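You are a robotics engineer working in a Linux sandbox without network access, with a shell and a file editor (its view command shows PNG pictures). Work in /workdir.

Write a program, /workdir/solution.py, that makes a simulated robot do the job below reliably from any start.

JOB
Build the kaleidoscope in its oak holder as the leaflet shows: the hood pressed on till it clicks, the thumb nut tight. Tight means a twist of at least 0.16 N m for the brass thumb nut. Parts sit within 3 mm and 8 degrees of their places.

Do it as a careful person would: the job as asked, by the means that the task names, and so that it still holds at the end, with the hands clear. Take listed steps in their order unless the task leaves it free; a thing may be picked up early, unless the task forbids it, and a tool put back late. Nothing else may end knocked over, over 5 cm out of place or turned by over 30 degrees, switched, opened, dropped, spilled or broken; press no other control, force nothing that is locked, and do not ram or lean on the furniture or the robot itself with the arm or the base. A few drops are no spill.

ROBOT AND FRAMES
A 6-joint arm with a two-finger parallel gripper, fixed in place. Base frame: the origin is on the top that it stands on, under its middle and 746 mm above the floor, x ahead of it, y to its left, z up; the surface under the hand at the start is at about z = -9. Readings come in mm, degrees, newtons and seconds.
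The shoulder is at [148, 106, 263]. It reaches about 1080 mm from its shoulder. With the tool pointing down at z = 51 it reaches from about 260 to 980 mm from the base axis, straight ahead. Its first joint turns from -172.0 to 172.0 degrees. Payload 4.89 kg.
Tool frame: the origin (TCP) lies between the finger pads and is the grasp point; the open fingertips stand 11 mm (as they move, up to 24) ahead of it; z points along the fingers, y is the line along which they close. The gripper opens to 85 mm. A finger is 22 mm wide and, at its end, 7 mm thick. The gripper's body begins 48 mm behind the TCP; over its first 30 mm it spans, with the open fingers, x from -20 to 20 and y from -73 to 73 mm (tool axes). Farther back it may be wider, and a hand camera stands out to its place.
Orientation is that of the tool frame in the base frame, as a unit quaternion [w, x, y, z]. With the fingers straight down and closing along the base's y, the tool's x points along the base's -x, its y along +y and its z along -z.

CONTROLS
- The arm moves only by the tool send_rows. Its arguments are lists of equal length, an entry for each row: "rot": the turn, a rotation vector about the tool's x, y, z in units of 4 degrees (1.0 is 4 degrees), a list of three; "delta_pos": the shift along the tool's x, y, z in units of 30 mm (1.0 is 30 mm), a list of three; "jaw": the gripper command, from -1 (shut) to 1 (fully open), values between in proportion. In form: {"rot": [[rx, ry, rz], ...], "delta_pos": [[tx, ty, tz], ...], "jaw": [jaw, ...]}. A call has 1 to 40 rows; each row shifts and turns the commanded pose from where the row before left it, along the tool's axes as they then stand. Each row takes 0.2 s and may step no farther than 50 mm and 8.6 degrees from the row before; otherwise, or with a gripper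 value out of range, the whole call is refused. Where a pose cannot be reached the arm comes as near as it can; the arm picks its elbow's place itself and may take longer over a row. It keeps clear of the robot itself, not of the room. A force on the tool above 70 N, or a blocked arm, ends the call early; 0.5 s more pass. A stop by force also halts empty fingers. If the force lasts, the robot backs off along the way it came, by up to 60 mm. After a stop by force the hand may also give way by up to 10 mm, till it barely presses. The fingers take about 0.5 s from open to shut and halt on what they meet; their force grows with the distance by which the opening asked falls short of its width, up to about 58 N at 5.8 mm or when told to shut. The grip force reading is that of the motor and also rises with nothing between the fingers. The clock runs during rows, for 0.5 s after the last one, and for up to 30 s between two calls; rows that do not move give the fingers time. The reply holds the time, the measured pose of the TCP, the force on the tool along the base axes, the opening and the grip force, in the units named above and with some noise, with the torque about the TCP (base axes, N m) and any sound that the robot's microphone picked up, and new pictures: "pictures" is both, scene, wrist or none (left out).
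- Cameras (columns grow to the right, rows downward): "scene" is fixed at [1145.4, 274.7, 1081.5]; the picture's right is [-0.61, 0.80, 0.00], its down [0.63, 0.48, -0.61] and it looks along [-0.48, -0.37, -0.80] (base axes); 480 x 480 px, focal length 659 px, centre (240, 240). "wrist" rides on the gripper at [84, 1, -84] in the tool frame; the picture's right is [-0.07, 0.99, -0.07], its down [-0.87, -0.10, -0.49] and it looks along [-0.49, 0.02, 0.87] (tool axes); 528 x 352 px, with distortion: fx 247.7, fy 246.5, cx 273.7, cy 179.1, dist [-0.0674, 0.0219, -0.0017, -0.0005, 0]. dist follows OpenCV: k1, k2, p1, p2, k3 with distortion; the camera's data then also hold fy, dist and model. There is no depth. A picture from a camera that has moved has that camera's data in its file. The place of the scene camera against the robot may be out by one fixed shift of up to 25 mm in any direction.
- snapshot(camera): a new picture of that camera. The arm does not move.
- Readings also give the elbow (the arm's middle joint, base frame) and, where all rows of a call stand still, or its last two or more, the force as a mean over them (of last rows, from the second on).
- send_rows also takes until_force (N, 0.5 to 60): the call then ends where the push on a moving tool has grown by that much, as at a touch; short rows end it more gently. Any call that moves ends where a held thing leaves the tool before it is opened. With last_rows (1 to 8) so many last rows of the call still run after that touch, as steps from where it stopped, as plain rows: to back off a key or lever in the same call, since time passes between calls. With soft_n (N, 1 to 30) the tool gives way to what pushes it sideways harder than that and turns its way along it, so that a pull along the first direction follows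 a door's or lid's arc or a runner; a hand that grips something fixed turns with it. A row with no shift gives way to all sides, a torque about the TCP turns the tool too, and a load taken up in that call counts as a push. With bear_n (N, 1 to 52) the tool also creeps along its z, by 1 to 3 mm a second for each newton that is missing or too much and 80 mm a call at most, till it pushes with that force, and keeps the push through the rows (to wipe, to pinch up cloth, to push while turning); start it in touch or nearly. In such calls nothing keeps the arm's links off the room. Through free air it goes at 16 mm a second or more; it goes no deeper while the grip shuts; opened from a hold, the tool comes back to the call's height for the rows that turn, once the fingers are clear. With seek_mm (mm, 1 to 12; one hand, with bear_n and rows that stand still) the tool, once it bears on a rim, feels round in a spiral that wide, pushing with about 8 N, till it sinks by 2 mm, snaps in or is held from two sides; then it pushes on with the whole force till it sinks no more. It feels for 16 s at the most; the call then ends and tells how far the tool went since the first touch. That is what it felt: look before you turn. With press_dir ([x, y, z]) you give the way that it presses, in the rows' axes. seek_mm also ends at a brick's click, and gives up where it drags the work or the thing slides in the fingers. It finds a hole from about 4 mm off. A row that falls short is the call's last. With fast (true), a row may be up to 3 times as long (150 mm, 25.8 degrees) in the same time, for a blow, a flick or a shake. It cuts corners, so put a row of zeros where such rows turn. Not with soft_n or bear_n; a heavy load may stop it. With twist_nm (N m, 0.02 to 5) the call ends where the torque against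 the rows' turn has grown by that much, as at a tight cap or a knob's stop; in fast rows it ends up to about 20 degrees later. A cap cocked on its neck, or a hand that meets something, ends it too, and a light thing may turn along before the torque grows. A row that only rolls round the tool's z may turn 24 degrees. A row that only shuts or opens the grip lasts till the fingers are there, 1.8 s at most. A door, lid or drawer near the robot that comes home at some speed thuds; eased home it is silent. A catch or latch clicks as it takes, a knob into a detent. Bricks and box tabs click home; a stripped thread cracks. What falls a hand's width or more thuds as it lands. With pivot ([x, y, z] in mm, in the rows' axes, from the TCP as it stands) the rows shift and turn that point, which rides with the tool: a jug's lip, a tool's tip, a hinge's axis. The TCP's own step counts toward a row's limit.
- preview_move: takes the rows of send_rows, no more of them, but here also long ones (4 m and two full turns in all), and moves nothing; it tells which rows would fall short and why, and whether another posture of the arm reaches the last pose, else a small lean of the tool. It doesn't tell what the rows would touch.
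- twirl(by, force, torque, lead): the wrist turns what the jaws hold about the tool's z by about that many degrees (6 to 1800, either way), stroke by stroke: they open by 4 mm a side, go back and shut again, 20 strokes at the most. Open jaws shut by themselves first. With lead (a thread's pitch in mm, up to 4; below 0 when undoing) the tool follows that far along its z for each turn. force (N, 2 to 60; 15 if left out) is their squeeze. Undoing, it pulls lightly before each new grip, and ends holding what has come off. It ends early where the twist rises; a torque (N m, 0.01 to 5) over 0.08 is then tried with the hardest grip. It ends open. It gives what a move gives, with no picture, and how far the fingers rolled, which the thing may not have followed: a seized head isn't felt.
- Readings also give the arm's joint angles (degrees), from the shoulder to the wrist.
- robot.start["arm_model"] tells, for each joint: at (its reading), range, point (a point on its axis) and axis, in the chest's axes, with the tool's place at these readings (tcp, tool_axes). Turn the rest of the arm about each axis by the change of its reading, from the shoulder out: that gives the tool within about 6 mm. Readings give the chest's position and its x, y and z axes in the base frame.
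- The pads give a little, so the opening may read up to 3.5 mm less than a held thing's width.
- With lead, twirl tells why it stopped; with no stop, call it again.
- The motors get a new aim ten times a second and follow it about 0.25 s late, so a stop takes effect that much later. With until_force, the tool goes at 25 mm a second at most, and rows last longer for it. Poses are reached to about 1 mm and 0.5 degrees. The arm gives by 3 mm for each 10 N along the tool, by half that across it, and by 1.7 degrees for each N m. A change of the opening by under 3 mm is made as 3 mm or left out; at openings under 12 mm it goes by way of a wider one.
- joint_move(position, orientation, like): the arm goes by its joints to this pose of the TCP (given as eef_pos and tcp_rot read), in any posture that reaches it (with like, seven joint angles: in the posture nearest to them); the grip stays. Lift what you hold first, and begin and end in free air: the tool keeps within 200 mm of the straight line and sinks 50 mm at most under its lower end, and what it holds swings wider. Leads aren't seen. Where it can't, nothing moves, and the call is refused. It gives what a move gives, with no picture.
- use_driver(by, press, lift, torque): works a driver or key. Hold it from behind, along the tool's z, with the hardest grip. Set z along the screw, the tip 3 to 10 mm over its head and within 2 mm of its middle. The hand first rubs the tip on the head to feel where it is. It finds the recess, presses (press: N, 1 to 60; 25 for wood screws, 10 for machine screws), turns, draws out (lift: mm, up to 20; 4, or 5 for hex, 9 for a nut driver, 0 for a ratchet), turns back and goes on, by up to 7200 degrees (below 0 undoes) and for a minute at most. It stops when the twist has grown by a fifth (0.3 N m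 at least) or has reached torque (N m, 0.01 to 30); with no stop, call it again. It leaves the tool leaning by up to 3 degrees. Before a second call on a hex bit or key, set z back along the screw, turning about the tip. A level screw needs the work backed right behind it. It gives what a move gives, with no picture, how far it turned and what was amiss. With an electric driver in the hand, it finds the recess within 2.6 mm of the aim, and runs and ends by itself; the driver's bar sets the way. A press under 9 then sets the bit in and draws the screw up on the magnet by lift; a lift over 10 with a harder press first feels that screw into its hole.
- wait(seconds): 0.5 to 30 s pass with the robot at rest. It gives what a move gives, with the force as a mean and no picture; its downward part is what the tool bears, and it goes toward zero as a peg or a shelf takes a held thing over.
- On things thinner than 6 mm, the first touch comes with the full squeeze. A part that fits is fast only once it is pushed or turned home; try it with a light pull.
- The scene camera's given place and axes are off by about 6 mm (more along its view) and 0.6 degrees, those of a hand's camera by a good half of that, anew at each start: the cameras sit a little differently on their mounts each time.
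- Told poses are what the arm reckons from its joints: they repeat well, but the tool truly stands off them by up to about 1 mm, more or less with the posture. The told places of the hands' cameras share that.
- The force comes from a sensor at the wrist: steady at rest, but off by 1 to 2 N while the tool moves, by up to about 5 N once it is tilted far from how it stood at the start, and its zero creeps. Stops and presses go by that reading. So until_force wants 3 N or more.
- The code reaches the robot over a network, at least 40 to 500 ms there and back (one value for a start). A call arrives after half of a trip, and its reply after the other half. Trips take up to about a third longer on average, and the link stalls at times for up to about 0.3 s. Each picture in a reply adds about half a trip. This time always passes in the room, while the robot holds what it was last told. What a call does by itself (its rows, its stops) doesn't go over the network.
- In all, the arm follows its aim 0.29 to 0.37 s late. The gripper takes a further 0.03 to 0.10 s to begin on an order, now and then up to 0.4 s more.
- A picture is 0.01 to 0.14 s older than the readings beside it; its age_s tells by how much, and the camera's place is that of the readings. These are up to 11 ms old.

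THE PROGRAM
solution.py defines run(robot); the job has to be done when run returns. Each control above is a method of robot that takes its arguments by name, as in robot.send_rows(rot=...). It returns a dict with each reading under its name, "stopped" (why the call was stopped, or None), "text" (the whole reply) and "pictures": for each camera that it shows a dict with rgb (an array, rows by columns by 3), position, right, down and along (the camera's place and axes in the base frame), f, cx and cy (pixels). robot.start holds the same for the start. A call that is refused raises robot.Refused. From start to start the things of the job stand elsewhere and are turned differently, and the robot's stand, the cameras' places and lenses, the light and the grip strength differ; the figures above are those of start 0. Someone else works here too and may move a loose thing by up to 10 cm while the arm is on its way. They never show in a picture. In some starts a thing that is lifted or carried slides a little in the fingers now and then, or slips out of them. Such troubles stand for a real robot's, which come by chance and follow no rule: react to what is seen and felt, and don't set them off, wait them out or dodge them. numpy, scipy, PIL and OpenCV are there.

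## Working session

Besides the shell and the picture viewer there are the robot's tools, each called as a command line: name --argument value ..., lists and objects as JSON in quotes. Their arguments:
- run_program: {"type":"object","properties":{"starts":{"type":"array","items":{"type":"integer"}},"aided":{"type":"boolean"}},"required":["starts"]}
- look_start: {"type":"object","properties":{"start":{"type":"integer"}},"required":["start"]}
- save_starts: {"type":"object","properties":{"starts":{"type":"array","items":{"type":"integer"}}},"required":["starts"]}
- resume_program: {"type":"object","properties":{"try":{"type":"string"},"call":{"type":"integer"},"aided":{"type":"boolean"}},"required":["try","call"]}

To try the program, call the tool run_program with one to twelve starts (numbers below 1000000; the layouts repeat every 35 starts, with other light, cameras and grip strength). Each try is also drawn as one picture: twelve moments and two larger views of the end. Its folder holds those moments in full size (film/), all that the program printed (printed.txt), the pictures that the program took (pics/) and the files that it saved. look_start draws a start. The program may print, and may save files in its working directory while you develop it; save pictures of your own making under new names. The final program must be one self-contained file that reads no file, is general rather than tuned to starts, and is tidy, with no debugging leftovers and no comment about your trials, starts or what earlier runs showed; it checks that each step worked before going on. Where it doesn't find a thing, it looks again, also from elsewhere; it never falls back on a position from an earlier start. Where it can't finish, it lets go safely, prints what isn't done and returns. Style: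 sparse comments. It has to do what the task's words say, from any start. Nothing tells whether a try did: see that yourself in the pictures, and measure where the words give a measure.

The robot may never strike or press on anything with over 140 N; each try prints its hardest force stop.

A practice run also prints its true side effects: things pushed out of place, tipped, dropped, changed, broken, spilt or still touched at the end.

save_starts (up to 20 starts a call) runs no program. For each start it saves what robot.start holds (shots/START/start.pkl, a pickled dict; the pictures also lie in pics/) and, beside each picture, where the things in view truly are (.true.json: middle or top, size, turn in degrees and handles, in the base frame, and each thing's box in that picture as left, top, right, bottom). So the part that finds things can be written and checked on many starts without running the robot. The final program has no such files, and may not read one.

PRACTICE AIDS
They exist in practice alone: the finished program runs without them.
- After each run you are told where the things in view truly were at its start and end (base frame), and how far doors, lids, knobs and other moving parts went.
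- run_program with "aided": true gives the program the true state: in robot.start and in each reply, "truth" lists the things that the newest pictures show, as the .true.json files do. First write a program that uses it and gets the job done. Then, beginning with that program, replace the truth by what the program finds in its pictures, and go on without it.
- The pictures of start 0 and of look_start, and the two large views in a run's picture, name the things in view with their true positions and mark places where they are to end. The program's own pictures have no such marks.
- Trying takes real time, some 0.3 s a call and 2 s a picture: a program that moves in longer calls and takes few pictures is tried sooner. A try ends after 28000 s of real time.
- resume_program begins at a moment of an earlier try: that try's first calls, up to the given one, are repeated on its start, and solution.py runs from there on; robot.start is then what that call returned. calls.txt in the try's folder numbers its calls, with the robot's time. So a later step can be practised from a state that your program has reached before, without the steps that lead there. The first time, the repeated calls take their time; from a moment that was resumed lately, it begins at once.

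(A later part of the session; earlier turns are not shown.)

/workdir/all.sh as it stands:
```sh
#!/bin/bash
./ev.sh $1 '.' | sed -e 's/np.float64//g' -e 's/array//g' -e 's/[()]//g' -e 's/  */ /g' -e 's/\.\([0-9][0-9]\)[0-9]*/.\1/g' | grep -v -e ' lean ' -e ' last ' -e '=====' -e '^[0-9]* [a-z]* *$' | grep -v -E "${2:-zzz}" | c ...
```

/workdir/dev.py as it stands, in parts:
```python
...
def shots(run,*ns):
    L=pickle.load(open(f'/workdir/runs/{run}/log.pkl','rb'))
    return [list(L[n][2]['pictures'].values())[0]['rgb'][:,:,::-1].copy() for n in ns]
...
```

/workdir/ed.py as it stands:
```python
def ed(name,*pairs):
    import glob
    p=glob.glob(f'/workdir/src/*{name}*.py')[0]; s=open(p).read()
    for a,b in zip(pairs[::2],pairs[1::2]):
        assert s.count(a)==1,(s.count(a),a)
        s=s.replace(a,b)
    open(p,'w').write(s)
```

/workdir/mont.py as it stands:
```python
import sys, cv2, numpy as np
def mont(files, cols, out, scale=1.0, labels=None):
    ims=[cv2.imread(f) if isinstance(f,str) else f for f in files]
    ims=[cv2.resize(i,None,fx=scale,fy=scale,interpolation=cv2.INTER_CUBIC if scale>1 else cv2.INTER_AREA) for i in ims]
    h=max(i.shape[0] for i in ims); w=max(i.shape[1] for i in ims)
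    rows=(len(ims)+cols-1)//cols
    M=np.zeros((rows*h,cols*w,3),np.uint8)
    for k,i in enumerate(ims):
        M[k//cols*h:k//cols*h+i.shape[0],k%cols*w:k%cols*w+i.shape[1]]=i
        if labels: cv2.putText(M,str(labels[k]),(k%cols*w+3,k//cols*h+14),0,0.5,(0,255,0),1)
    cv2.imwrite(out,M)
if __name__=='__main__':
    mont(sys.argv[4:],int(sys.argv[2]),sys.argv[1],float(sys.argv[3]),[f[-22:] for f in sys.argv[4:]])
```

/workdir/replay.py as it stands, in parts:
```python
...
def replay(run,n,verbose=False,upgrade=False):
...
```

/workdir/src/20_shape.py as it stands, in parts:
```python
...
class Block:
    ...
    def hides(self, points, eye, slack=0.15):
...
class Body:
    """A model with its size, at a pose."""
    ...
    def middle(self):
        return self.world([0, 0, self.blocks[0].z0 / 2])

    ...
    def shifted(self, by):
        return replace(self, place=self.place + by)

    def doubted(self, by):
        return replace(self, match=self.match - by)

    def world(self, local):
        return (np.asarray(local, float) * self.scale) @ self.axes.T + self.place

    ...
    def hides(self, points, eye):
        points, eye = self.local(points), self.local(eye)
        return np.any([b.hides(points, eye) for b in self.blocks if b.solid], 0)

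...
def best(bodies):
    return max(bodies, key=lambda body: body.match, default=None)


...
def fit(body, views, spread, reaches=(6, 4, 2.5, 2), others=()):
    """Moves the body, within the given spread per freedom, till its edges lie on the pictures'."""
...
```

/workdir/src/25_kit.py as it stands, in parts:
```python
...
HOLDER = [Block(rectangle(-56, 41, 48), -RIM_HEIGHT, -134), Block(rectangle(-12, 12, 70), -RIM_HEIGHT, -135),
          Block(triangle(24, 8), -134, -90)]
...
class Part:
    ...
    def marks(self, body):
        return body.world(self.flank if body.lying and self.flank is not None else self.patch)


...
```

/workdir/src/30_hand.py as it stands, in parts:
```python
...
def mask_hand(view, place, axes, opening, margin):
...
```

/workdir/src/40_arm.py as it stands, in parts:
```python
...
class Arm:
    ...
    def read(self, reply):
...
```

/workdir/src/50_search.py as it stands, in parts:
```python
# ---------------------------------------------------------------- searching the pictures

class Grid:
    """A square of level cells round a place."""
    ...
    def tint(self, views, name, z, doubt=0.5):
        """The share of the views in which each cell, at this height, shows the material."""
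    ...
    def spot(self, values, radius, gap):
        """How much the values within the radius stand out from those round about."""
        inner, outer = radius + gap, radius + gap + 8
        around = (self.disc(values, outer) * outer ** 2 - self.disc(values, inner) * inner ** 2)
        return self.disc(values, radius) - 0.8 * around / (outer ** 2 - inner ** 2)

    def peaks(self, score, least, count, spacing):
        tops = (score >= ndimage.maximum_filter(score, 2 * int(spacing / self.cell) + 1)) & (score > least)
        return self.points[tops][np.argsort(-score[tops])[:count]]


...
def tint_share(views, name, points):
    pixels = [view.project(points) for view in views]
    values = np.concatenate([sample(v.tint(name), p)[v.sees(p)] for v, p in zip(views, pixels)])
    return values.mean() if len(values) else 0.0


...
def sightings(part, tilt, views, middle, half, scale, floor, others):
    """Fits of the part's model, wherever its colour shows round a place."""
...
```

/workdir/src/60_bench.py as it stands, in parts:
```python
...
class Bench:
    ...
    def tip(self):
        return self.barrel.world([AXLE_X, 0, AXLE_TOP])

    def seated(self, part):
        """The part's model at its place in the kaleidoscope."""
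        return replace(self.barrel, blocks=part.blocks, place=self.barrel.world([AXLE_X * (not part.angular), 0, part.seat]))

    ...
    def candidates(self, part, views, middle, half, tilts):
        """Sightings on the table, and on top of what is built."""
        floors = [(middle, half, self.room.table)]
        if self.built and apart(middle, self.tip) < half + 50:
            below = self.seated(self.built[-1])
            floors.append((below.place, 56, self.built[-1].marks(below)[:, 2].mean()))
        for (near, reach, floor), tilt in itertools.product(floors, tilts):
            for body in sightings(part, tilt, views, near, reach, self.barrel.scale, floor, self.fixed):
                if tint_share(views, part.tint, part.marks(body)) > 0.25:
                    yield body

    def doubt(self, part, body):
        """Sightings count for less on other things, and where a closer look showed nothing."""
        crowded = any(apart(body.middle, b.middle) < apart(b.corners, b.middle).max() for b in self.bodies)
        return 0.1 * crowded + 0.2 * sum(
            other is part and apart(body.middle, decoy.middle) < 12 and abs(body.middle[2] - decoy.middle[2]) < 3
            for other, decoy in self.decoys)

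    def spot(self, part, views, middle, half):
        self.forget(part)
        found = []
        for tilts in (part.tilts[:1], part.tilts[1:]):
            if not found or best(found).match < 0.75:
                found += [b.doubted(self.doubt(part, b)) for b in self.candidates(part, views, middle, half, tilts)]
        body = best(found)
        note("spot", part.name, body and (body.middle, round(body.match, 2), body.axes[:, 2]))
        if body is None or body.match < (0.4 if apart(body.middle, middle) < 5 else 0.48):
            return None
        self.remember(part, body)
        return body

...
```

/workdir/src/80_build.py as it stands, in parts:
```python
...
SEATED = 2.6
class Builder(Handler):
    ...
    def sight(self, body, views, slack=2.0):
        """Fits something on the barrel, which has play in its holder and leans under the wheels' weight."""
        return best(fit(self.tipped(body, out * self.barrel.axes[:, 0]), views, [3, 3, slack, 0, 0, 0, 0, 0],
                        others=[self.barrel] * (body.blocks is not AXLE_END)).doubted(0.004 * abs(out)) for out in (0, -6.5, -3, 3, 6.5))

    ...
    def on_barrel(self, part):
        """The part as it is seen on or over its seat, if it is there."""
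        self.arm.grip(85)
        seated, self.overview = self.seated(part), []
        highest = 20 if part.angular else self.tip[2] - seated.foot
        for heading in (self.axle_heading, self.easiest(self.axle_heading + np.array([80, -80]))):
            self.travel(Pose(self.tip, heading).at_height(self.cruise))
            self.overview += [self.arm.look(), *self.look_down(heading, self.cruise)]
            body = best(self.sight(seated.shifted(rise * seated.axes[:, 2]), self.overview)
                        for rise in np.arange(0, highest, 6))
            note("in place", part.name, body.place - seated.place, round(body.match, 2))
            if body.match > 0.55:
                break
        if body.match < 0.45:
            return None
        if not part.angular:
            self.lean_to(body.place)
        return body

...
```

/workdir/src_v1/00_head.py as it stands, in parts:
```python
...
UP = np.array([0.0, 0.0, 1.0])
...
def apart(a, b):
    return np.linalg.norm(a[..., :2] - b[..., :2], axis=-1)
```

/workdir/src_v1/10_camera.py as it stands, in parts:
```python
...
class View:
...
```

run_program --starts '[80,81,82,84,85,86]' --aided true

```text
start 80: the program ran to its end; ended at 1319 s after 626 calls; force stops 0; side effects: scope ring was dropped, not set down; picture: runs/022_start80/film.png
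truly, at the start (base frame, mm): mirror prism middle [801.0, -421.0, 58.0], turned 78.0 degrees; long brass sleeve middle [746.0, -261.0, 12.0], turned 172.0 degrees; blue glass wheel middle [534.0, -129.0, 5.0], turned -93.0 degrees; black spacer middle [650.0, -178.0, 2.0], turned -138.0 degrees; red glass wheel middle [417.0, -267.0, 5.0], turned 20.0 degrees; brass end hood middle [761.0, -159.0, 7.0], turned -112.0 degrees; brass thumb nut middle [797.0, -334.0, 4.0], turned -159.0 degrees; water cup middle [342.0, -73.0, 50.0], turned 25.0 degrees
truly, at the end (base frame, mm): blue glass wheel middle [574.0, -307.0, 141.0], turned -156.0 degrees; red glass wheel middle [574.0, -308.0, 155.0], turned -12.0 degrees; brass end hood middle [577.0, -272.0, 124.0], turned 177.0 degrees; brass thumb nut middle [575.0, -308.0, 177.0], turned 152.0 degrees; kaleidoscope barrel middle [576.0, -280.0, 94.0], turned 177.0 degrees; kaleidoscope leaflet middle [527.0, -528.0, 120.0], turned 171.0 degrees; pink glass lozenge middle [296.0, -391.0, 8.0], turned 142.0 degrees; orange glass petal middle [336.0, -207.0, 8.0], turned -168.0 degrees; purple glass petal middle [274.0, -301.0, 8.0], turned -176.0 degrees
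With the sleeve: test drop.
With the spacer: test drop.
With the thumb nut: test drop.
The kaleidoscope is built.

start 81: the program ran to its end; ended at 1453 s after 731 calls; force stops 0; side effects: scope sleeve was dropped, not set down; picture: runs/022_start81/film.png
truly, at the start (base frame, mm): mirror prism middle [445.0, -268.0, 59.0], turned -167.0 degrees; long brass sleeve middle [751.0, -302.0, 7.0], turned -157.0 degrees; blue glass wheel middle [446.0, -179.0, 0.0], turned 168.0 degrees; black spacer middle [596.0, -388.0, -4.0], turned -168.0 degrees; red glass wheel middle [359.0, -361.0, 0.0], turned -143.0 degrees; brass end hood middle [791.0, -100.0, 2.0], turned -144.0 degrees; brass thumb nut middle [557.0, -206.0, -1.0], turned -168.0 degrees; kaleidoscope barrel middle [584.0, -280.0, 101.0], turned 178.0 degrees; purple glass petal middle [295.0, -282.0, 0.0], turned 172.0 degrees; kaleidoscope leaflet middle [541.0, -545.0, 110.0], turned 175.0 degrees; pink glass lozenge middle [269.0, -417.0, 1.0], turned 151.0 degrees; pink glass lozenge middle [225.0, -277.0, 1.0], turned -155.0 degrees; orange glass petal middle [287.0, -138.0, 0.0], turned 154.0 degrees; grinder coolant bottle middle [710.0, -193.0, 57.0], turned -137.0 degrees; teal glass lozenge middle [218.0, -177.0, 1.0], turned 159.0 degrees; copper patina bottle middle [651.0, -69.0, 57.0], turned -87.0 degrees
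truly, at the end (base frame, mm): long brass sleeve middle [615.0, -342.0, -2.0], turned -61.0 degrees; blue glass wheel middle [446.0, -179.0, 0.0], turned 168.0 degrees; black spacer middle [596.0, -388.0, -4.0], turned -168.0 degrees; red glass wheel middle [359.0, -361.0, 0.0], turned -143.0 degrees; brass end hood middle [585.0, -272.0, 134.0], turned 178.0 degrees; brass thumb nut middle [557.0, -206.0, -1.0], turned -168.0 degrees; kaleidoscope barrel middle [585.0, -280.0, 101.0], turned 178.0 degrees; grinder coolant bottle middle [710.0, -193.0, 57.0], turned -137.0 degrees; kaleidoscope leaflet middle [541.0, -545.0, 110.0], turned 175.0 degrees; water cup middle [915.0, -437.0, 43.0], turned 99.0 degrees; copper patina bottle middle [651.0, -69.0, 57.0], turned -87.0 degrees
With the hood: test drop.
With the hood: the hood is not in the hand.
With the hood: stopped in row 1: the force on the tool changed by as much as was asked; the commanded pose now lies on the row's line, as far along as the tool got.
With the hood: the hood is not in the hand.
With the hood: stopped in row 2: the held thing left the tool; the commanded pose is now the measured one.
With the hood: stopped in row 3: the held thing left the tool; the commanded pose is now the measured one.
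With the sleeve: test drop.
Stopped: the sleeve was not found. Not done: sleeve, blue wheel, spacer, red wheel, thumb nut

start 82: the program ran to its end; ended at 430 s after 221 calls; force stops 0; side effects: none; picture: runs/022_start82/film.png
truly, at the start (base frame, mm): mirror prism middle [575.0, -346.0, 65.0], turned 3.0 degrees; long brass sleeve middle [578.0, -398.0, 11.0], turned 116.0 degrees; blue glass wheel middle [338.0, -321.0, 3.0], turned -87.0 degrees; black spacer middle [449.0, -200.0, 0.0], turned -49.0 degrees; red glass wheel middle [460.0, -83.0, 3.0], turned -8.0 degrees; brass end hood middle [835.0, -208.0, 6.0], turned 171.0 degrees; brass thumb nut middle [513.0, -403.0, 2.0], turned -52.0 degrees; copper patina bottle middle [667.0, -116.0, 63.0], turned 17.0 degrees; kaleidoscope barrel middle [533.0, -262.0, 108.0], turned 178.0 degrees; orange glass petal middle [279.0, -182.0, 4.0], turned -151.0 degrees
truly, at the end (base frame, mm): mirror prism middle [528.0, -263.0, 79.0], turned -62.0 degrees; long brass sleeve middle [578.0, -398.0, 11.0], turned 116.0 degrees; blue glass wheel middle [338.0, -321.0, 3.0], turned -87.0 degrees; black spacer middle [449.0, -200.0, 0.0], turned -49.0 degrees; red glass wheel middle [460.0, -83.0, 3.0], turned -8.0 degrees; brass end hood middle [540.0, -296.0, 180.0], turned 52.0 degrees; brass thumb nut middle [513.0, -403.0, 2.0], turned -52.0 degrees; kaleidoscope barrel middle [533.0, -263.0, 108.0], turned 178.0 degrees; copper patina bottle middle [667.0, -116.0, 63.0], turned 17.0 degrees; kaleidoscope leaflet middle [522.0, -539.0, 119.0], turned 178.0 degrees; grinder coolant bottle middle [801.0, -358.0, 63.0], turned 119.0 degrees; purple glass petal middle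 [260.0, -271.0, 4.0], turned 164.0 degrees; orange glass petal middle [279.0, -182.0, 4.0], turned -151.0 degrees
With the hood: test drop.
Stopped: the hood was not found. Not done: hood, sleeve, blue wheel, spacer, red wheel, thumb nut

start 84: the program ran to its end; ended at 1486 s after 673 calls; force stops 0; side effects: scope sleeve was dropped, not set down; picture: runs/022_start84/film.png
truly, at the start (base frame, mm): mirror prism middle [876.0, -190.0, 66.0], turned -29.0 degrees; long brass sleeve middle [704.0, -185.0, 8.0], turned 128.0 degrees; blue glass wheel middle [369.0, -307.0, 0.0], turned -127.0 degrees; black spacer middle [688.0, -253.0, -4.0], turned -101.0 degrees; red glass wheel middle [556.0, -21.0, 0.0], turned -141.0 degrees; brass end hood middle [752.0, -294.0, 3.0], turned 78.0 degrees; brass thumb nut middle [775.0, -209.0, -1.0], turned -173.0 degrees; pink glass lozenge middle [250.0, -367.0, 2.0], turned -165.0 degrees; purple glass petal middle [272.0, -306.0, 2.0], turned -159.0 degrees; grinder coolant bottle middle [402.0, -134.0, 65.0], turned 93.0 degrees; yellow glass petal middle [160.0, -443.0, 2.0], turned 174.0 degrees; kaleidoscope barrel middle [571.0, -240.0, 112.0], turned -173.0 degrees; pink glass lozenge middle [155.0, -302.0, 2.0], turned 128.0 degrees; teal glass lozenge middle [185.0, -228.0, 2.0], turned 160.0 degrees; orange glass petal middle [273.0, -170.0, 2.0], turned -164.0 degrees
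truly, at the end (base frame, mm): long brass sleeve middle [561.0, -329.0, -2.0], turned 6.0 degrees; blue glass wheel middle [369.0, -307.0, 0.0], turned -127.0 degrees; black spacer middle [688.0, -253.0, -4.0], turned -101.0 degrees; red glass wheel middle [556.0, -21.0, 0.0], turned -141.0 degrees; brass end hood middle [565.0, -243.0, 149.0], turned -53.0 degrees; brass thumb nut middle [775.0, -209.0, -1.0], turned -173.0 degrees; kaleidoscope barrel middle [572.0, -240.0, 112.0], turned -173.0 degrees; grinder coolant bottle middle [402.0, -134.0, 65.0], turned 93.0 degrees
With the hood: stopped in row 8: the held thing left the tool; the commanded pose is now the measured one.
With the sleeve: test drop.
With the sleeve: there is no room for the hand.
With the sleeve: there is no room for the hand.
With the sleeve: there is no room for the hand.
With the sleeve: there is no room for the hand.
With the sleeve: there is no room for the hand.
With the sleeve: there is no room for the hand.
With the sleeve: there is no room for the hand.
With the sleeve: there is no room for the hand.
With the sleeve: there is no room for the hand.
With the sleeve: there is no room for the hand.
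Stopped: the sleeve could not be fitted. Not done: sleeve, blue wheel, spacer, red wheel, thumb nut

start 85: the program ran to its end; ended at 1097 s after 512 calls; force stops 0; side effects: rose gem3 was pushed out of place; picture: runs/022_start85/film.png
truly, at the start (base frame, mm): mirror prism middle [386.0, -767.0, 63.0], turned -17.0 degrees; long brass sleeve middle [267.0, -792.0, 9.0], turned -85.0 degrees; blue glass wheel middle [229.0, -433.0, 2.0], turned 61.0 degrees; black spacer middle [488.0, -486.0, -2.0], turned -52.0 degrees; red glass wheel middle [80.0, -603.0, 2.0], turned -42.0 degrees; brass end hood middle [450.0, -611.0, 4.0], turned -77.0 degrees; brass thumb nut middle [516.0, -700.0, 1.0], turned -77.0 degrees
truly, at the end (base frame, mm): long brass sleeve middle [281.0, -677.0, 136.0], turned -149.0 degrees; blue glass wheel middle [143.0, -653.0, 2.0], turned -128.0 degrees; black spacer middle [488.0, -486.0, -2.0], turned -52.0 degrees; red glass wheel middle [37.0, -597.0, 2.0], turned -36.0 degrees; brass end hood middle [294.0, -651.0, 139.0], turned -99.0 degrees; brass thumb nut middle [516.0, -700.0, 1.0], turned -77.0 degrees; kaleidoscope barrel middle [300.0, -654.0, 105.0], turned 141.0 degrees; kaleidoscope leaflet middle [65.0, -884.0, 122.0], turned 141.0 degrees; purple glass petal middle [30.0, -476.0, 5.0], turned 99.0 degrees; pink glass lozenge middle [-71.0, -526.0, 4.0], turned 80.0 degrees
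With the blue wheel: test drop.
With the blue wheel: stopped in row 4: the force on the tool changed by as much as was asked; the commanded pose now lies on the row's line, as far along as the tool got.
With the blue wheel: stopped in row 4: the force on the tool changed by as much as was asked; the commanded pose now lies on the row's line, as far along as the tool got.
With the blue wheel: stopped in row 4: the force on the tool changed by as much as was asked; the commanded pose now lies on the row's line, as far along as the tool got.
With the blue wheel: stopped in row 4: the force on the tool changed by as much as was asked; the commanded pose now lies on the row's line, as far along as the tool got.
With the blue wheel: stopped in row 4: the force on the tool changed by as much as was asked; the commanded pose now lies on the row's line, as far along as the tool got.
With the blue wheel: stopped in row 4: the force on the tool changed by as much as was asked; the commanded pose now lies on the row's line, as far along as the tool got.
With the blue wheel: stopped in row 4: the force on the tool changed by as much as was asked; the commanded pose now lies on the row's line, as far along as the tool got.
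With the blue wheel: stopped in row 4: the force on the tool changed by as much as was asked; the commanded pose now lies on the row's line, as far along as the tool got.
With the blue wheel: stopped in row 4: the force on the tool changed by as much as was asked; the commanded pose now lies on the row's line, as far along as the tool got.
With the blue wheel: stopped in row 4: the force on the tool changed by as much as was asked; the commanded pose now lies on the row's line, as far along as the tool got.
With the blue wheel: the blue wheel is not in the hand.
Stopped: the blue wheel could not be fitted. Not done: blue wheel, spacer, red wheel, thumb nut

start 86: the program ran to its end; ended at 431 s after 221 calls; force stops 0; side effects: none; picture: runs/022_start86/film.png
truly, at the start (base frame, mm): mirror prism middle [698.0, -388.0, 59.0], turned -97.0 degrees; long brass sleeve middle [583.0, -253.0, 9.0], turned -28.0 degrees; blue glass wheel middle [470.0, -189.0, 2.0], turned 70.0 degrees; black spacer middle [721.0, -271.0, -1.0], turned -93.0 degrees; red glass wheel middle [404.0, -397.0, 2.0], turned -26.0 degrees; brass end hood middle [825.0, -377.0, 5.0], turned -37.0 degrees; brass thumb nut middle [489.0, -410.0, 1.0], turned 141.0 degrees; kaleidoscope barrel middle [573.0, -342.0, 98.0], turned 174.0 degrees; orange glass petal middle [297.0, -243.0, 4.0], turned -175.0 degrees; purple glass petal middle [312.0, -348.0, 4.0], turned -143.0 degrees
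truly, at the end (base frame, mm): mirror prism middle [574.0, -335.0, 72.0], turned 174.0 degrees; long brass sleeve middle [583.0, -253.0, 9.0], turned -28.0 degrees; blue glass wheel middle [470.0, -189.0, 2.0], turned 70.0 degrees; black spacer middle [721.0, -271.0, -1.0], turned -93.0 degrees; red glass wheel middle [404.0, -397.0, 2.0], turned -26.0 degrees; brass end hood middle [575.0, -361.0, 162.0], turned 144.0 degrees; brass thumb nut middle [489.0, -410.0, 1.0], turned 141.0 degrees; kaleidoscope barrel middle [573.0, -342.0, 98.0], turned 174.0 degrees; kaleidoscope leaflet middle [541.0, -640.0, 113.0], turned 174.0 degrees; purple glass petal middle [312.0, -348.0, 4.0], turned -143.0 degrees; orange glass petal middle [297.0, -243.0, 4.0], turned -175.0 degrees
With the hood: test drop.
Stopped: the hood was not found. Not done: hood, sleeve, blue wheel, spacer, red wheel, thumb nut
```

```bash
cd /workdir
cat > one.sh <<'E'
#!/bin/bash
# one.sh RUN_startN a b [exclude]: notes between calls
awk -v a=$2 -v b=$3 '/^[0-9]/{n=$1} n>=a&&n<=b&&/^# ./{sub(/^# /,""); print n,$0}' runs/$1/trace.txt | sed -e 's/np.float64//g' -e 's/array//g' -e 's/[()]//g' -e 's/  */ /g' -e 's/\.\([0-9][0-9]\)[0-9]*/.\1/g' -e 's/the force on the tool.*tool got/touch/' -e 's/; the commanded pose is now the measured one//' | grep -v -e '^[0-9]* *$' | grep -v -E "${4:-zzz}" | cut -c1-130
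E
chmod +x one.sh; n=$(awk '/^[0-9]/{n=$1} /===== spacer/{print n; exit}' runs/022_start80/trace.txt); ./one.sh 022_start80 $n 700 'pose|last|in hand|close|=====' | head -40; grep -h 'in place' runs/016_*/trace.txt runs/012_*/trace.txt | awk '{k=$4; v=$NF; if(!(k in m)||v<m[k])m[k]=v; s[k]=s[k]" "v} END{for(k in m) print k,m[k],substr(s[k],1,150)}'
```

```text
344 in place blue wheel [-0.38 0.3 -0.76] 0.95
357 spot spacer [ 650.76, -178.74, 1.19], 0.89, [0., 0., 1.]
373 DROP [18.05 20.02 62.39]
374 TROUBLE test drop [ 592.1 -281.9 244. ]
383 in place spacer [-0.14 0.29 -8.09] 0.5
389 in place spacer [-0.35 0.32 -8.42] 0.5
402 spot red wheel [ 417.41, -267.6 , 5.42], 0.96, [0., 0., 1.]
421 lean [ 0.63 -0.31] 48 [-0.23 -0.26] 0.73
429 sunk red wheel 15.5 [-0.01 -0.2 ]
430 seek -10.1 [ 0.75 -0.44]
440 in place red wheel [ 0.34 -6.08 -8.93] 0.73
453 spot thumb nut [ 797.87, -334.82, 5.96], 0.94, [0., 0., 1.]
470 DROP [ 20.97 -13.04 43.1 ]
471 TROUBLE test drop [ 596.4 -322.9 223.5]
480 in place thumb nut [-0.41 -0.45 -3.05] 0.27
486 in place thumb nut [-0.27 -0.54 -2.53] 0.24
499 spot thumb nut [ 598.91, -327.8 , 158.22], 0.85, [0., 0., 1.]
524 set down 0.25
540 spot thumb nut [ 741.25, -340.47, 6.49], 0.95, [0., 0., 1.]
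559 lean [-0.66 -0.37] 83 [-0.19 0.3 ] 0.82
567 sunk thumb nut 6.7 [0.2 0.42]
568 twirl [ 1.8 4.4 -0.8] 900.0
577 in place thumb nut [1.21 5.23 4.22] 0.73
584 twirl [-0.4 1. -1.5] 900.0
593 in place thumb nut [-0.16 1.12 1.13] 0.72
600 twirl the twist at the wrist rose to the torque asked for [-1.4 0.3 -0.9] 332.0
609 in place thumb nut [-0.93 0.14 0.07] 0.72
616 twirl the twist at the wrist rose to the torque asked for [-0.2 -0.1 0.5] 0.0
625 in place thumb nut [ 0.06 -4.69 -0.47] 0.7
spacer 0.59  0.74 0.59 0.67 0.62 0.74 0.77 0.74 0.79 0.68 0.76 0.73 0.75 0.69 0.7
mirror 0.9  0.98 0.98 0.95 0.92 0.94 0.92 0.95 0.99 0.92 0.99 0.9 0.95 0.96 0.95
red 0.42  0.67 0.66 0.58 0.64 0.78 0.75 0.74 0.7 0.69 0.51 0.48 0.78 0.74 0.42 0.43 0.67
thumb 0.12  0.62 0.6 0.64 0.62 0.66 0.65 0.67 0.68 0.69 0.67 0.68 0.67 0.72 0.73 0.74 0.75 0.7 0.72 0.67 0.69 0.65 0.69 0.74 0.74 0.75 0.76 0.76 0.78 0.68 0.59 0
hood 0.32  0.74 0.78 0.85 0.85 0.84 0.83 0.84 0.84 0.89 0.88 0.78 0.77 0.34 0.32 0.84 0.84 0.78 0.8 0.79 0.83 0.78 0.77 0.78 0.77 0.85 0.85 0.77 0.79 0.77 0.8
blue 0.71  0.86 0.91 0.9 0.88 0.96 0.96 0.96 0.85 0.89 0.95 0.93 0.94 0.71 0.91
sleeve 0.36  0.7 0.6 0.72 0.63 0.81 0.67 0.84 0.66 0.36 0.36 0.64 0.81 0.64 0.68 0.65 0.78
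```

```bash
cd /workdir && ./one.sh 022_start81 100 800 'last|in hand|=====|lean' | head -70; ls runs/022_start81/film
```

```text
107 spot hood [ 794.8 , -106.81, 2.36], 0.92, [0., 0., 1.]
107 pose 0.93 [ 801., -106., 21.], -84, 0, None, 0.0
114 close 2 [-0.37 0.72 -0.28] [0. 0. 1.] 0.49 0.94
114 pose 1.18 [ 801., -105., 21.], -84, 0, None, 0.0
123 DROP [-23.01 1.32 56.71]
124 TROUBLE test drop [ 558. -304.2 255.4]
133 in place hood [ 0.6 1.23 -2.99] 0.42
139 in place hood [ 0.7 1.28 -3.94] 0.36
152 spot hood [294.6 , -92.45, 7.2 ], 0.78, [0.25, 0.97, 0. ]
164 spot hood [295.63, -92.46, 6.69], 0.84, [-0.23, -0.97, 0. ]
164 pose -1.22 [302., -85., 17.], 46, -45, 0.0, 2.12
171 close 2 [-0.25 -1.04 0.17] [ 0.23 0.97 -0. ] 0.8 0.8
171 pose -0.97 [302., -86., 17.], 46, -45, 0.0, 2.12
189 TROUBLE the hood is not in the hand [301.7 -86.5 16.9]
204 spot hood [ 266.86, -111.3 , 6.68], 0.74, [0.08, 1. , 0. ]
204 pose -inf None
214 pose -1.05 [ 266., -120., 19.], -95, -34, 0.0, 2.02
221 close 2 [0.33 0.69 0.53] [0.08 1. 0. ] 0.84 0.84
221 pose -0.8 [ 267., -119., 19.], -95, -34, 0.0, 2.02
229 TROUBLE stopped in row 1: touch [ 265.8 -119.3 20.9]
244 spot hood [ 266.71, -111.48, 6.09], 0.8, [-0.07, -1. , 0. ]
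244 pose -1.24 [ 272., -103., 16.], 56, -45, 0.0, 2.12
251 close 2 [-0.63 -0.94 0.18] [-0.08 -1. 0. ] 0.8 0.8
251 pose -1.34 [ 272., -104., 16.], 55, -45, 0.0, 2.12
269 TROUBLE the hood is not in the hand [ 272.1 -103.8 16.5]
284 spot hood [ 240.52, -138.06, 7.45], 0.8, [ 0.25, -0.97, 0. ]
284 pose -inf None
294 pose -1.6 [ 244., -141., 21.], -46, -18, 0.0, 2.02
301 close 2 [0.06 0.21 0.29] [-0.23 0.97 -0. ] 0.83 0.83
301 pose -1.24 [ 244., -141., 21.], -46, -18, 0.0, 2.02
314 TROUBLE stopped in row 2: the held thing left the tool [ 244. -142.2 40.7]
329 spot hood [ 218.05, -145.2 , 6.32], 0.83, [-0.46, 0.89, 0. ]
329 pose -1.7 [ 221., -151., 20.], -63, -26, 0.0, 1.99
336 close 2 [-0.25 0.28 2.32] [-0.46 0.89 0. ] 0.72 0.72
336 pose -1.43 [ 221., -151., 22.], -62, -26, 0.0, 1.99
345 TROUBLE stopped in row 3: the held thing left the tool [ 220.7 -150.3 38.4]
360 spot hood [ 218.74, -144.02, 7.66], 0.87, [ 0.46, -0.89, 0. ]
360 pose -1.4 [ 227., -147., 20.], -198, 34, 0.0, 2.0
367 close 2 [-1.12 0.35 0.35] [-0.45 0.89 -0. ] 0.62 0.62
367 pose -1.24 [ 226., -146., 20.], -198, 34, 0.0, 2.0
385 pose 1.59 [ 532., -117., 20.], -20, 34, None, -0.6
393 set down -0.20
409 spot hood [ 538.38, -118.82, 6.14], 0.89, [0.29, 0.96, 0. ]
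409 pose 0.73 [ 538., -119., 13.], -107, 0, -53.99, 0.19
416 close 2 [-0.32 -0.13 0.7 ] [-0.29 -0.96 -0. ] 0.76 0.76
416 pose 0.7 [ 538., -119., 14.], 73, 0, -54.0, 0.19
423 close 2 [0.25 0.95 0.24] [-0.28 -0.96 -0. ] 0.64 0.84
423 pose 0.95 [ 538., -118., 14.], 73, 0, -54.0, 0.19
434 pose 1.56 [ 540., -117., 12.], 100, -54, None, -0.69
442 set down 0.85
458 spot hood [ 537.75, -116.3 , 3.2 ], 0.93, [0., 0., 1.]
458 pose 0.98 [ 533., -121., 22.], -48, 0, None, 0.0
465 close 2 [-0.19 0.47 -0.87] [0. 0. 1.] 0.39 0.83
465 pose 1.23 [ 533., -120., 21.], -48, 0, None, 0.0
481 sunk hood 1.6 [-0.33 0.09]
491 in place hood [0.11 0.17 1.21] 0.81
499 pressed snap 12 -0.38
508 in place hood [ 0.42 -0.09 -0.31] 0.83
521 spot sleeve [ 749.9 , -302.57, 7.88], 0.84, [0., 0., 1.]
521 pose 1.0 [ 750., -303., 39.], -30, 0, None, 0.0
528 close 2 [-0.15 0.28 -0.45] [0. 0. 1.] 0.26 0.85
528 pose 1.25 [ 750., -302., 39.], -30, 0, None, 0.0
537 DROP [ 7.17 -34.66 74.34]
538 TROUBLE test drop [ 590.8 -338.9 273.8]
547 in place sleeve [ 0.51 -0.08 -3.13] 0.36
553 in place sleeve [ 0.43 0.02 -3.62] 0.33
566 spot sleeve [ 601.18, -244.78, -2.15], 0.84, [0.03, 1. , 0. ]
578 spot sleeve [ 555.73, -278.81, -2.13], 0.78, [-0.97, 0.26, 0. ]
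590 spot sleeve [ 613.62, -341.94, -3.86], 0.77, [0.88, 0.48, 0. ]
620 spot sleeve [ 610.84, -280.32, -3.65], 0.82, [1., 0., 0.]
00_0s.png
01_30s.png
02_102s.png
03_149s.png
04_214s.png
05_341s.png
06_474s.png
07_734s.png
08_861s.png
09_1009s.png
10_1245s.png
11_1453s.png
```

```bash
cd /workdir && n=$(awk '/^[0-9]/{n=$1} /DROP/{print n; exit}' runs/022_start84/trace.txt); ./one.sh 022_start84 $n 800 'last|in hand|=====|lean' | head -14; n=$(awk '/^[0-9]/{n=$1} /DROP/{print n; exit}' runs/022_start85/trace.txt); ./one.sh 022_start85 $n 800 'last|in hand|=====|lean' | head -24
```

```text
350 DROP [-20.7 -13.53 75.84]
351 TROUBLE test drop [ 554.7 -282.1 299. ]
360 in place sleeve [ 0.47 -0.77 -1.58] 0.27
366 in place sleeve [ 0.46 -0.57 -1.61] 0.25
379 spot sleeve [ 604.85, -191.42, -1.88], 0.74, [-0.06, 1. , 0. ]
391 spot sleeve [ 540.11, -265.71, -1.98], 0.61, [0.99, 0.17, 0. ]
403 spot sleeve [ 559.25, -196.44, -2.02], 0.65, [-0.11, 0.99, 0. ]
433 spot sleeve [ 604.9 , -243.85, -1.67], 0.67, [0.99, 0.17, 0. ]
445 spot sleeve [ 603.05, -236.2 , -1.53], 0.72, [0.97, 0.24, 0. ]
445 pose -inf None
455 pose -inf None
455 TROUBLE there is no room for the hand [ 726.8 -155.2 294.1]
469 spot sleeve [ 603.47, -238.82, -1.5 ], 0.69, [0.97, 0.25, 0. ]
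469 pose -inf None
237 DROP [-12.92 7.92 52.57]
238 TROUBLE test drop [ 269.8 -666.5 259.5]
247 in place blue wheel [ 0.02 -1.24 36.5 ] 0.2
253 in place blue wheel [-0.05 -1.45 35.84] 0.2
266 spot blue wheel [ 143.66, -642.67, 3.7 ], 0.75, [0., 0., 1.]
278 spot blue wheel [ 143.59, -642.66, 4.35], 0.8, [0., 0., 1.]
278 pose 1.0 [ 144., -643., 25.], -90, 0, None, 0.0
285 close 2 [ 0.07 0.16 -0.5 ] [0. 0. 1.] 0 0.66
285 pose 1.25 [ 144., -642., 24.], -90, 0, None, 0.0
286 TROUBLE stopped in row 4: touch [ 143.9 -642.8 32.3]
300 spot blue wheel [ 143.67, -643.01, 4.29], 0.8, [0., 0., 1.]
300 pose 0.96 [ 144., -643., 25.], -135, 0, None, 0.0
307 close 2 [ 0.2 -0.08 -0.37] [0. 0. 1.] 0 0.61
307 pose 1.21 [ 144., -643., 24.], -135, 0, None, 0.0
308 TROUBLE stopped in row 4: touch [ 143.9 -643.3 32.2]
322 spot blue wheel [ 143.66, -643.42, 4.35], 0.79, [0., 0., 1.]
322 pose 0.95 [ 144., -643., 25.], -45, 0, None, 0.0
329 close 2 [-0.05 0.3 -0.37] [0. 0. 1.] 0 0.67
329 pose 1.2 [ 144., -643., 24.], -45, 0, None, 0.0
330 TROUBLE stopped in row 4: touch [ 143.2 -643.1 32.1]
344 spot blue wheel [ 143.4 , -643.57, 4.53], 0.8, [0., 0., 1.]
344 pose 0.91 [ 143., -644., 25.], 0, 0, None, 0.0
351 close 2 [-0.14 -0.03 -0.39] [0. 0. 1.] 0 0.68
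351 pose 1.16 [ 143., -644., 24.], 0, 0, None, 0.0
```

```bash
cd /workdir && cat > t10.py <<'E'
from dev import *
def snaps(run,a,b):
    L=pickle.load(open(f'runs/{run}/log.pkl','rb')); return [i for i in range(a,min(b,len(L))) if L[i][0]=='snapshot']
ims=shots('022_start85',*snaps('022_start85',278,286))+shots('022_start82',*snaps('022_start82',122,140)[:3])+shots('022_start86',*snaps('022_start86',122,140)[:3])
mont(ims,3,'tmp/a.png',0.9)
E
python3 t10.py
```

```text
(no output)
```

View /workdir/tmp/a.png

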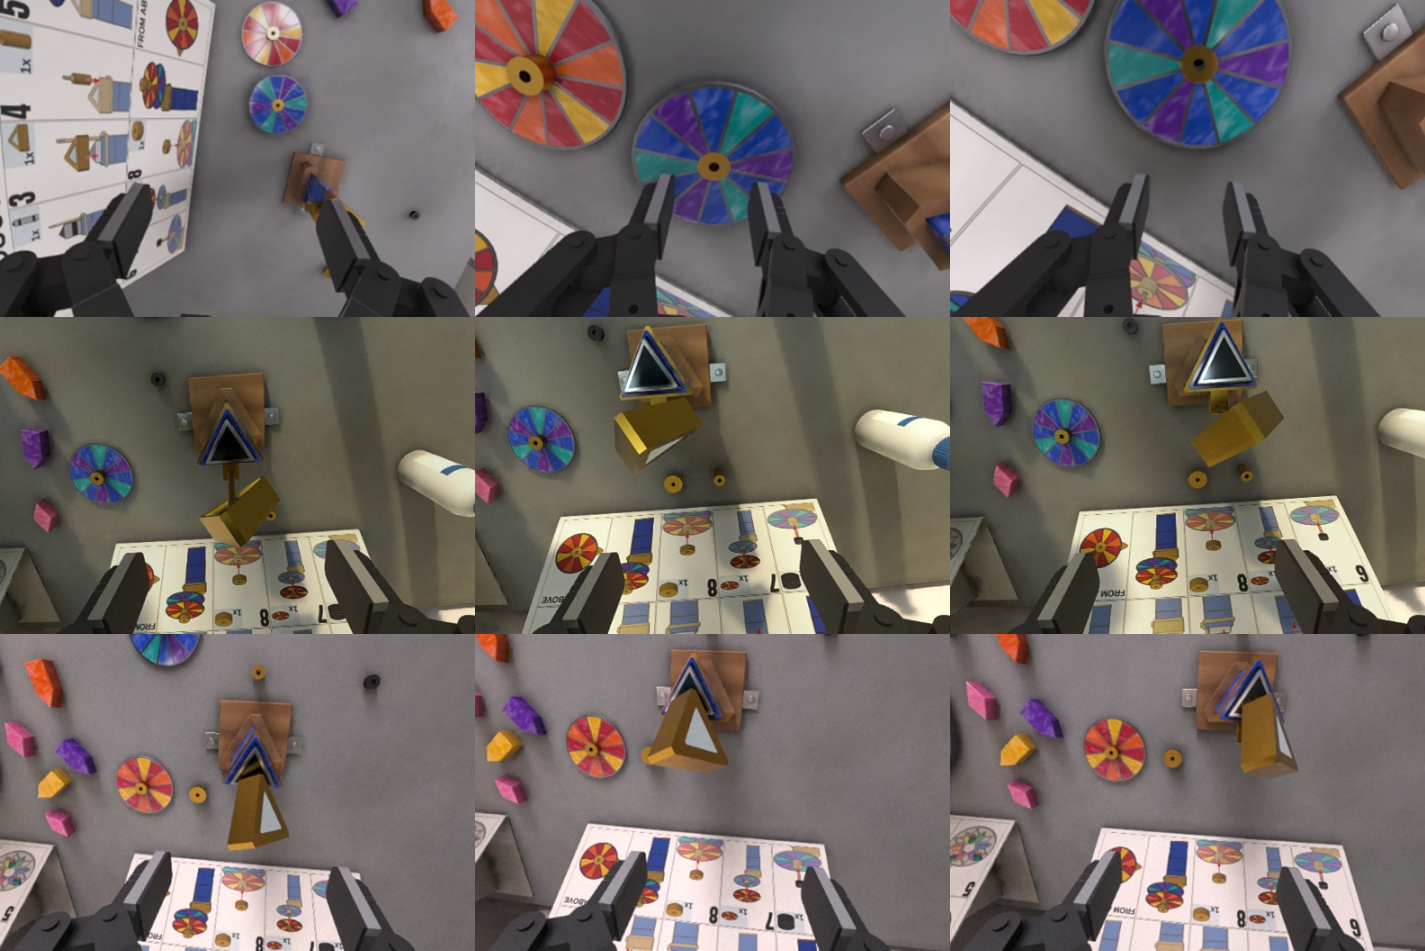

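```bash
cd /workdir
python3 - <<'E'
from ed import ed
ed('search','''def relief(views''','''def tumbled(part, views, middle, half, heights, scale, others):
    """Fits in any attitude, wherever a lump of the part's colour shows in space."""
    grid, model = Grid(middle, half, 3.0), Body(part.blocks, scale, np.zeros(3), np.eye(3))
    radius = 0.55 * np.linalg.norm(model.corners - model.middle, axis=1).max()
    lumps = ndimage.gaussian_filter1d([grid.spot(grid.tint(views, part.tint, z), radius, radius) for z in heights], 1, 0)
    grid.points[..., 2] = heights[lumps.argmax(0)]
    spread = [6, 6, 6, 15, 15, 15, 0, 0]
    for place in grid.peaks(lumps.max(0), 0.35, 5, 20):
        guesses = [replace(model, place=place - axes @ model.middle, axes=axes)
                   for axes in Rotation.random(200 if part.angular else 40, 0).as_matrix()]
        fits = sorted((fit(guess, views, spread, (12, 8), others) for guess in guesses), key=lambda b: -b.match)
        yield best(fit(b, views, spread, (8, 6, 4, 3, 2), others) for b in fits[:12])


def relief(views''')
ed('shape','''    def changed(self, by):''','''    def contains(self, point):
        return self.hides(point[None], point + 0.01 * UP)[0]

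    def changed(self, by):''')
E
cat > t11.py <<'E'
from replay import *
import time,sys
from mont import mont
run,n,name=sys.argv[1],int(sys.argv[2]),sys.argv[3]
B,G=replay(run,n,upgrade=['search']); globals().update({k:v for k,v in G.items() if k[0]!='_' and k!='run'})
L=pickle.load(open(f'runs/{run}/log.pkl','rb')); V=[]
for i in range(n-13,n+1):
    if L[i][0]=='snapshot':
        v=View(L[i][2]['pictures']['wrist'],B.arm.mount); B.arm.read(L[i-1][2]); mask_hand(v,B.arm.place,B.arm.axes,B.arm.opening,.5); V.append(v)
part=G[name]; print(len(V),B.tip,[v.place.round() for v in V])
t=time.time()
for b in tumbled(part,V,B.tip,110,np.arange(B.room.table+5,B.tip[2]+25,6),B.barrel.scale,B.fixed): print(b.middle,b.axes[:,2],round(b.match,2),round(time.time()-t))
E
./one.sh 022_start82 120 230; ./one.sh 022_start86 120 230; (python3 t11.py 022_start82 139 HOOD > tmp/1.txt & python3 t11.py 022_start86 139 HOOD > tmp/2.txt; wait; cat tmp/1.txt tmp/2.txt); nproc
```

```text
121 in hand [0.12 0.02 0.68] -0.03 0.86
123 DROP [ 15.36 -15.61 63.55]
124 TROUBLE test drop [ 547.2 -304.3 274.1]
133 in place hood [ 0.33 -0.47 0.07] 0.39
139 in place hood [ 0.47 -0.52 -2.06] 0.31
139 ===== hood
152 spot hood [ 495.32, -268.84, 12.37], 0.47, [ 1. , -0.03, 0. ]
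182 spot hood [ 117.93, -351.75, 11.93], 0.4, [-0.79, 0.61, 0. ]
220 spot hood [ 117.91, -351.81, 11.92], 0.39, [-0.79, 0.61, 0. ]
121 in hand [-0.78 -0.18 0.03] 0.39 0.89
123 DROP [10.79 2.49 55.91]
124 TROUBLE test drop [ 581.3 -365.3 247.7]
133 in place hood [ 0.13 0.47 -2.11] 0.32
139 in place hood [ 0.11 0.81 -2.58] 0.26
139 ===== hood
152 spot hood [ 500.48, -422.69, 12.72], 0.31, [-0.72, -0.69, 0. ]
182 spot hood [ 252.66, -387.04, 14.14], 0.38, [-0.41, 0.91, 0. ]
220 spot hood [ 252.2 , -386.69, 14.44], 0.36, [ 0.59, -0.81, 0. ]
6 [ 531.98 -289.39  210.49] [array([ 538., -209.,  336.]), array([ 569., -269.,  335.]), array([ 501., -265.,  336.]), array([ 454., -270.,  335.]), array([ 518., -247.,  336.]), array([ 503., -318.,  336.])]
[ 534.88 -297.77  183.33] [ 0.47 -0.84  0.28] 0.78 9
[ 512.5  -420.45   18.29] [ 0.99 -0.08 -0.11] 0.3 17
6 [ 570.22 -368.16  191.57] [array([ 576., -281.,  323.]), array([ 605., -343.,  322.]), array([ 536., -335.,  323.]), array([ 487., -347.,  323.]), array([ 551., -330.,  323.]), array([ 531., -397.,  324.])]
[ 576.4  -366.53  164.92] [0.86 0.36 0.38] 0.85 8
[ 506.87 -413.62   10.54] [ 0.24  0.93 -0.28] 0.3 17
2
```

```bash
cd /workdir && python3 - <<'E'
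from ed import ed
ed('bench','''        """Sightings on the table, and on top of what is built."""
        floors = [(middle, half, self.room.table)]
        if self.built and apart(middle, self.tip) < half + 50:
            below = self.seated(self.built[-1])
            floors.append((below.place, 56, self.built[-1].marks(below)[:, 2].mean()))
        for (near, reach, floor), tilt in itertools.product(floors, tilts):
            for body in sightings(part, tilt, views, near, reach, self.barrel.scale, floor, self.fixed):
                if tint_share(views, part.tint, part.marks(body)) > 0.25:
                    yield body
''','''        """Sightings on the table, the holder or what is built; with no tilts given, caught anywhere in any attitude."""
        scale, fixed = self.barrel.scale, self.fixed
        floors = [(middle, half, self.room.table)]
        if self.built and apart(middle, self.tip) < half + 50:
            below = self.seated(self.built[-1])
            floors += [(below.place, 56, self.built[-1].marks(below)[:, 2].mean()),
                       (self.holder.place, 60, self.holder.world([0, 0, HOLDER[0].z1])[2])]
        found = [body for (near, reach, floor), tilt in itertools.product(floors, tilts)
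                 for body in sightings(part, tilt, views, near, reach, scale, floor, fixed)]
        if not tilts:
            found = tumbled(part, views, middle, min(half, 130), np.arange(self.room.table, self.tip[2] + 20, 6), scale, fixed)
        return [body for body in found if tint_share(views, part.tint, part.marks(body)) > 0.25
                and body.foot > self.room.table - 4 and not any(b.contains(body.middle) for b in (self.holder, *fixed[2:]))]
''',
'''        for tilts in (part.tilts[:1], part.tilts[1:]):
            if not found or best(found).match < 0.75:
                found += [b.doubted(self.doubt(part, b)) for b in self.candidates(part, views, middle, half, tilts)]
''','''        for tilts, enough, doubt in (([0], 1, 0), (part.tilts[1:], 0.75, 0), (None, 0.68, 0.1)):
            if not found or best(found).match < enough:
                found += [b.doubted(doubt + self.doubt(part, b)) for b in self.candidates(part, views, middle, half, tilts)]
''',
'''        found = [body for (near, reach, floor), tilt in itertools.product(floors, tilts)
                 for body in sightings(part, tilt, views, near, reach, scale, floor, fixed)]
        if not tilts:
            found = tumbled(part, views, middle, min(half, 130), np.arange(self.room.table, self.tip[2] + 20, 6), scale, fixed)
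''','''        if tilts is None:
            found = tumbled(part, views, middle, min(half, 130), np.arange(self.room.table, self.tip[2] + 20, 6), scale, fixed)
        else:
            found = [body for (near, reach, floor), tilt in itertools.product(floors, tilts)
                     for body in sightings(part, tilt, views, near, reach, scale, floor, fixed)]
''')
ed('build','''            body = best(self.sight(seated.shifted(rise * seated.axes[:, 2]), self.overview)
                        for rise in np.arange(0, highest, 6))
''','''            fits = [self.sight(seated.shifted(rise * seated.axes[:, 2]), self.overview) for rise in np.arange(0, highest, 6)]
            body = best(b.doubted(b.place[2] < seated.place[2] - 1.5 * SEATED) for b in fits)
''')
E
cat > t11.py <<'E'
from replay import *
import time,sys
run,n,name=sys.argv[1],int(sys.argv[2]),sys.argv[3]
B,G=replay(run,n,upgrade=['shape','search','bench','holds','job','build']); globals().update({k:v for k,v in G.items() if k[0]!='_' and k!='run'})
for b in (B.barrel,B.holder): b.__class__=Body
L=pickle.load(open(f'runs/{run}/log.pkl','rb')); part=G[name]; near=B.last_seen[part]*[1,1,0]
for n in map(int,sys.argv[4:]):
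  V=[]
  for i in range(n-11,n+1):
    if L[i][0]=='snapshot':
        v=View(L[i][2]['pictures']['wrist'],B.arm.mount); B.arm.read(L[i-1][2]); mask_hand(v,B.arm.place,B.arm.axes,B.arm.opening,.5); V.append(v)
  for tilts in ([0],part.tilts[1:],None):
    t=time.time(); F=sorted(B.candidates(part,V,near,260,tilts),key=lambda b:-b.match)
    print(run,n,tilts,round(time.time()-t),[(b.middle.round().tolist(),round(b.match,2),B.doubt(part,b)) for b in F[:4] if b.match>.35])
E
(python3 t11.py 022_start82 139 HOOD 152 > tmp/1.txt & python3 t11.py 022_start86 139 HOOD 152 > tmp/2.txt; wait; cat tmp/1.txt tmp/2.txt;python3 t11.py 022_start81 553 SLEEVE 566 578 > tmp/1.txt & python3 t11.py 022_start84 366 SLEEVE 379 391 > tmp/2.txt; wait; cat tmp/1.txt tmp/2.txt)
```

```text
022_start82 152 [0] 3 []
022_start82 152 [90, 180] 8 [([495.0, -269.0, 12.0], 0.57, 0.1), ([550.0, -288.0, 14.0], 0.49, 0.1), ([562.0, -238.0, 8.0], 0.44, 0.1), ([562.0, -256.0, 13.0], 0.4, 0.1)]
022_start82 152 None 17 [([535.0, -298.0, 184.0], 0.79, 0.1)]
022_start86 152 [0] 2 []
022_start86 152 [90, 180] 8 []
022_start86 152 None 16 [([576.0, -367.0, 165.0], 0.84, 0.1)]
022_start81 566 [0] 1 [([556.0, -209.0, 5.0], 0.42, 0.1), ([616.0, -340.0, 17.0], 0.38, 0.0), ([620.0, -340.0, 6.0], 0.38, 0.0), ([556.0, -211.0, 15.0], 0.37, 0.1)]
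022_start81 566 [90] 3 [([614.0, -342.0, -3.0], 0.77, 0.0), ([614.0, -342.0, 4.0], 0.7, 0.0), ([339.0, -368.0, -3.0], 0.55, 0.1), ([445.0, -186.0, -1.0], 0.53, 0.1)]
022_start81 566 None 8 [([583.0, -296.0, 114.0], 0.96, 0.1), ([614.0, -342.0, -4.0], 0.75, 0.0), ([589.0, -266.0, 141.0], 0.64, 0.1), ([554.0, -209.0, 2.0], 0.44, 0.1)]
022_start81 578 [0] 1 [([380.0, -481.0, 9.0], 0.35, 0.0)]
022_start81 578 [90] 3 [([614.0, -342.0, -3.0], 0.69, 0.0), ([613.0, -341.0, 6.0], 0.59, 0.0), ([339.0, -369.0, -3.0], 0.57, 0.1), ([361.0, -332.0, -4.0], 0.5, 0.1)]
022_start81 578 None 10 [([583.0, -297.0, 111.0], 0.84, 0.1), ([613.0, -343.0, -5.0], 0.75, 0.0), ([479.0, -485.0, 57.0], 0.73, 0.0)]
022_start84 379 [0] 1 [([606.0, -485.0, 9.0], 0.39, 0.0)]
022_start84 379 [90] 3 [([528.0, -37.0, -4.0], 0.48, 0.1), ([581.0, -42.0, -5.0], 0.48, 0.1), ([561.0, -329.0, -4.0], 0.47, 0.0), ([361.0, -308.0, -2.0], 0.36, 0.1)]
022_start84 379 None 8 [([594.0, -246.0, 142.0], 0.86, 0.1), ([574.0, -258.0, 129.0], 0.85, 0.1)]
022_start84 391 [0] 1 []
022_start84 391 [90] 3 [([560.0, -329.0, -5.0], 0.54, 0.0), ([527.0, -32.0, -2.0], 0.51, 0.1), ([580.0, -41.0, -5.0], 0.48, 0.1), ([362.0, -312.0, -0.0], 0.41, 0.1)]
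022_start84 391 None 7 [([559.0, -257.0, 49.0], 0.96, 0.1)]
```

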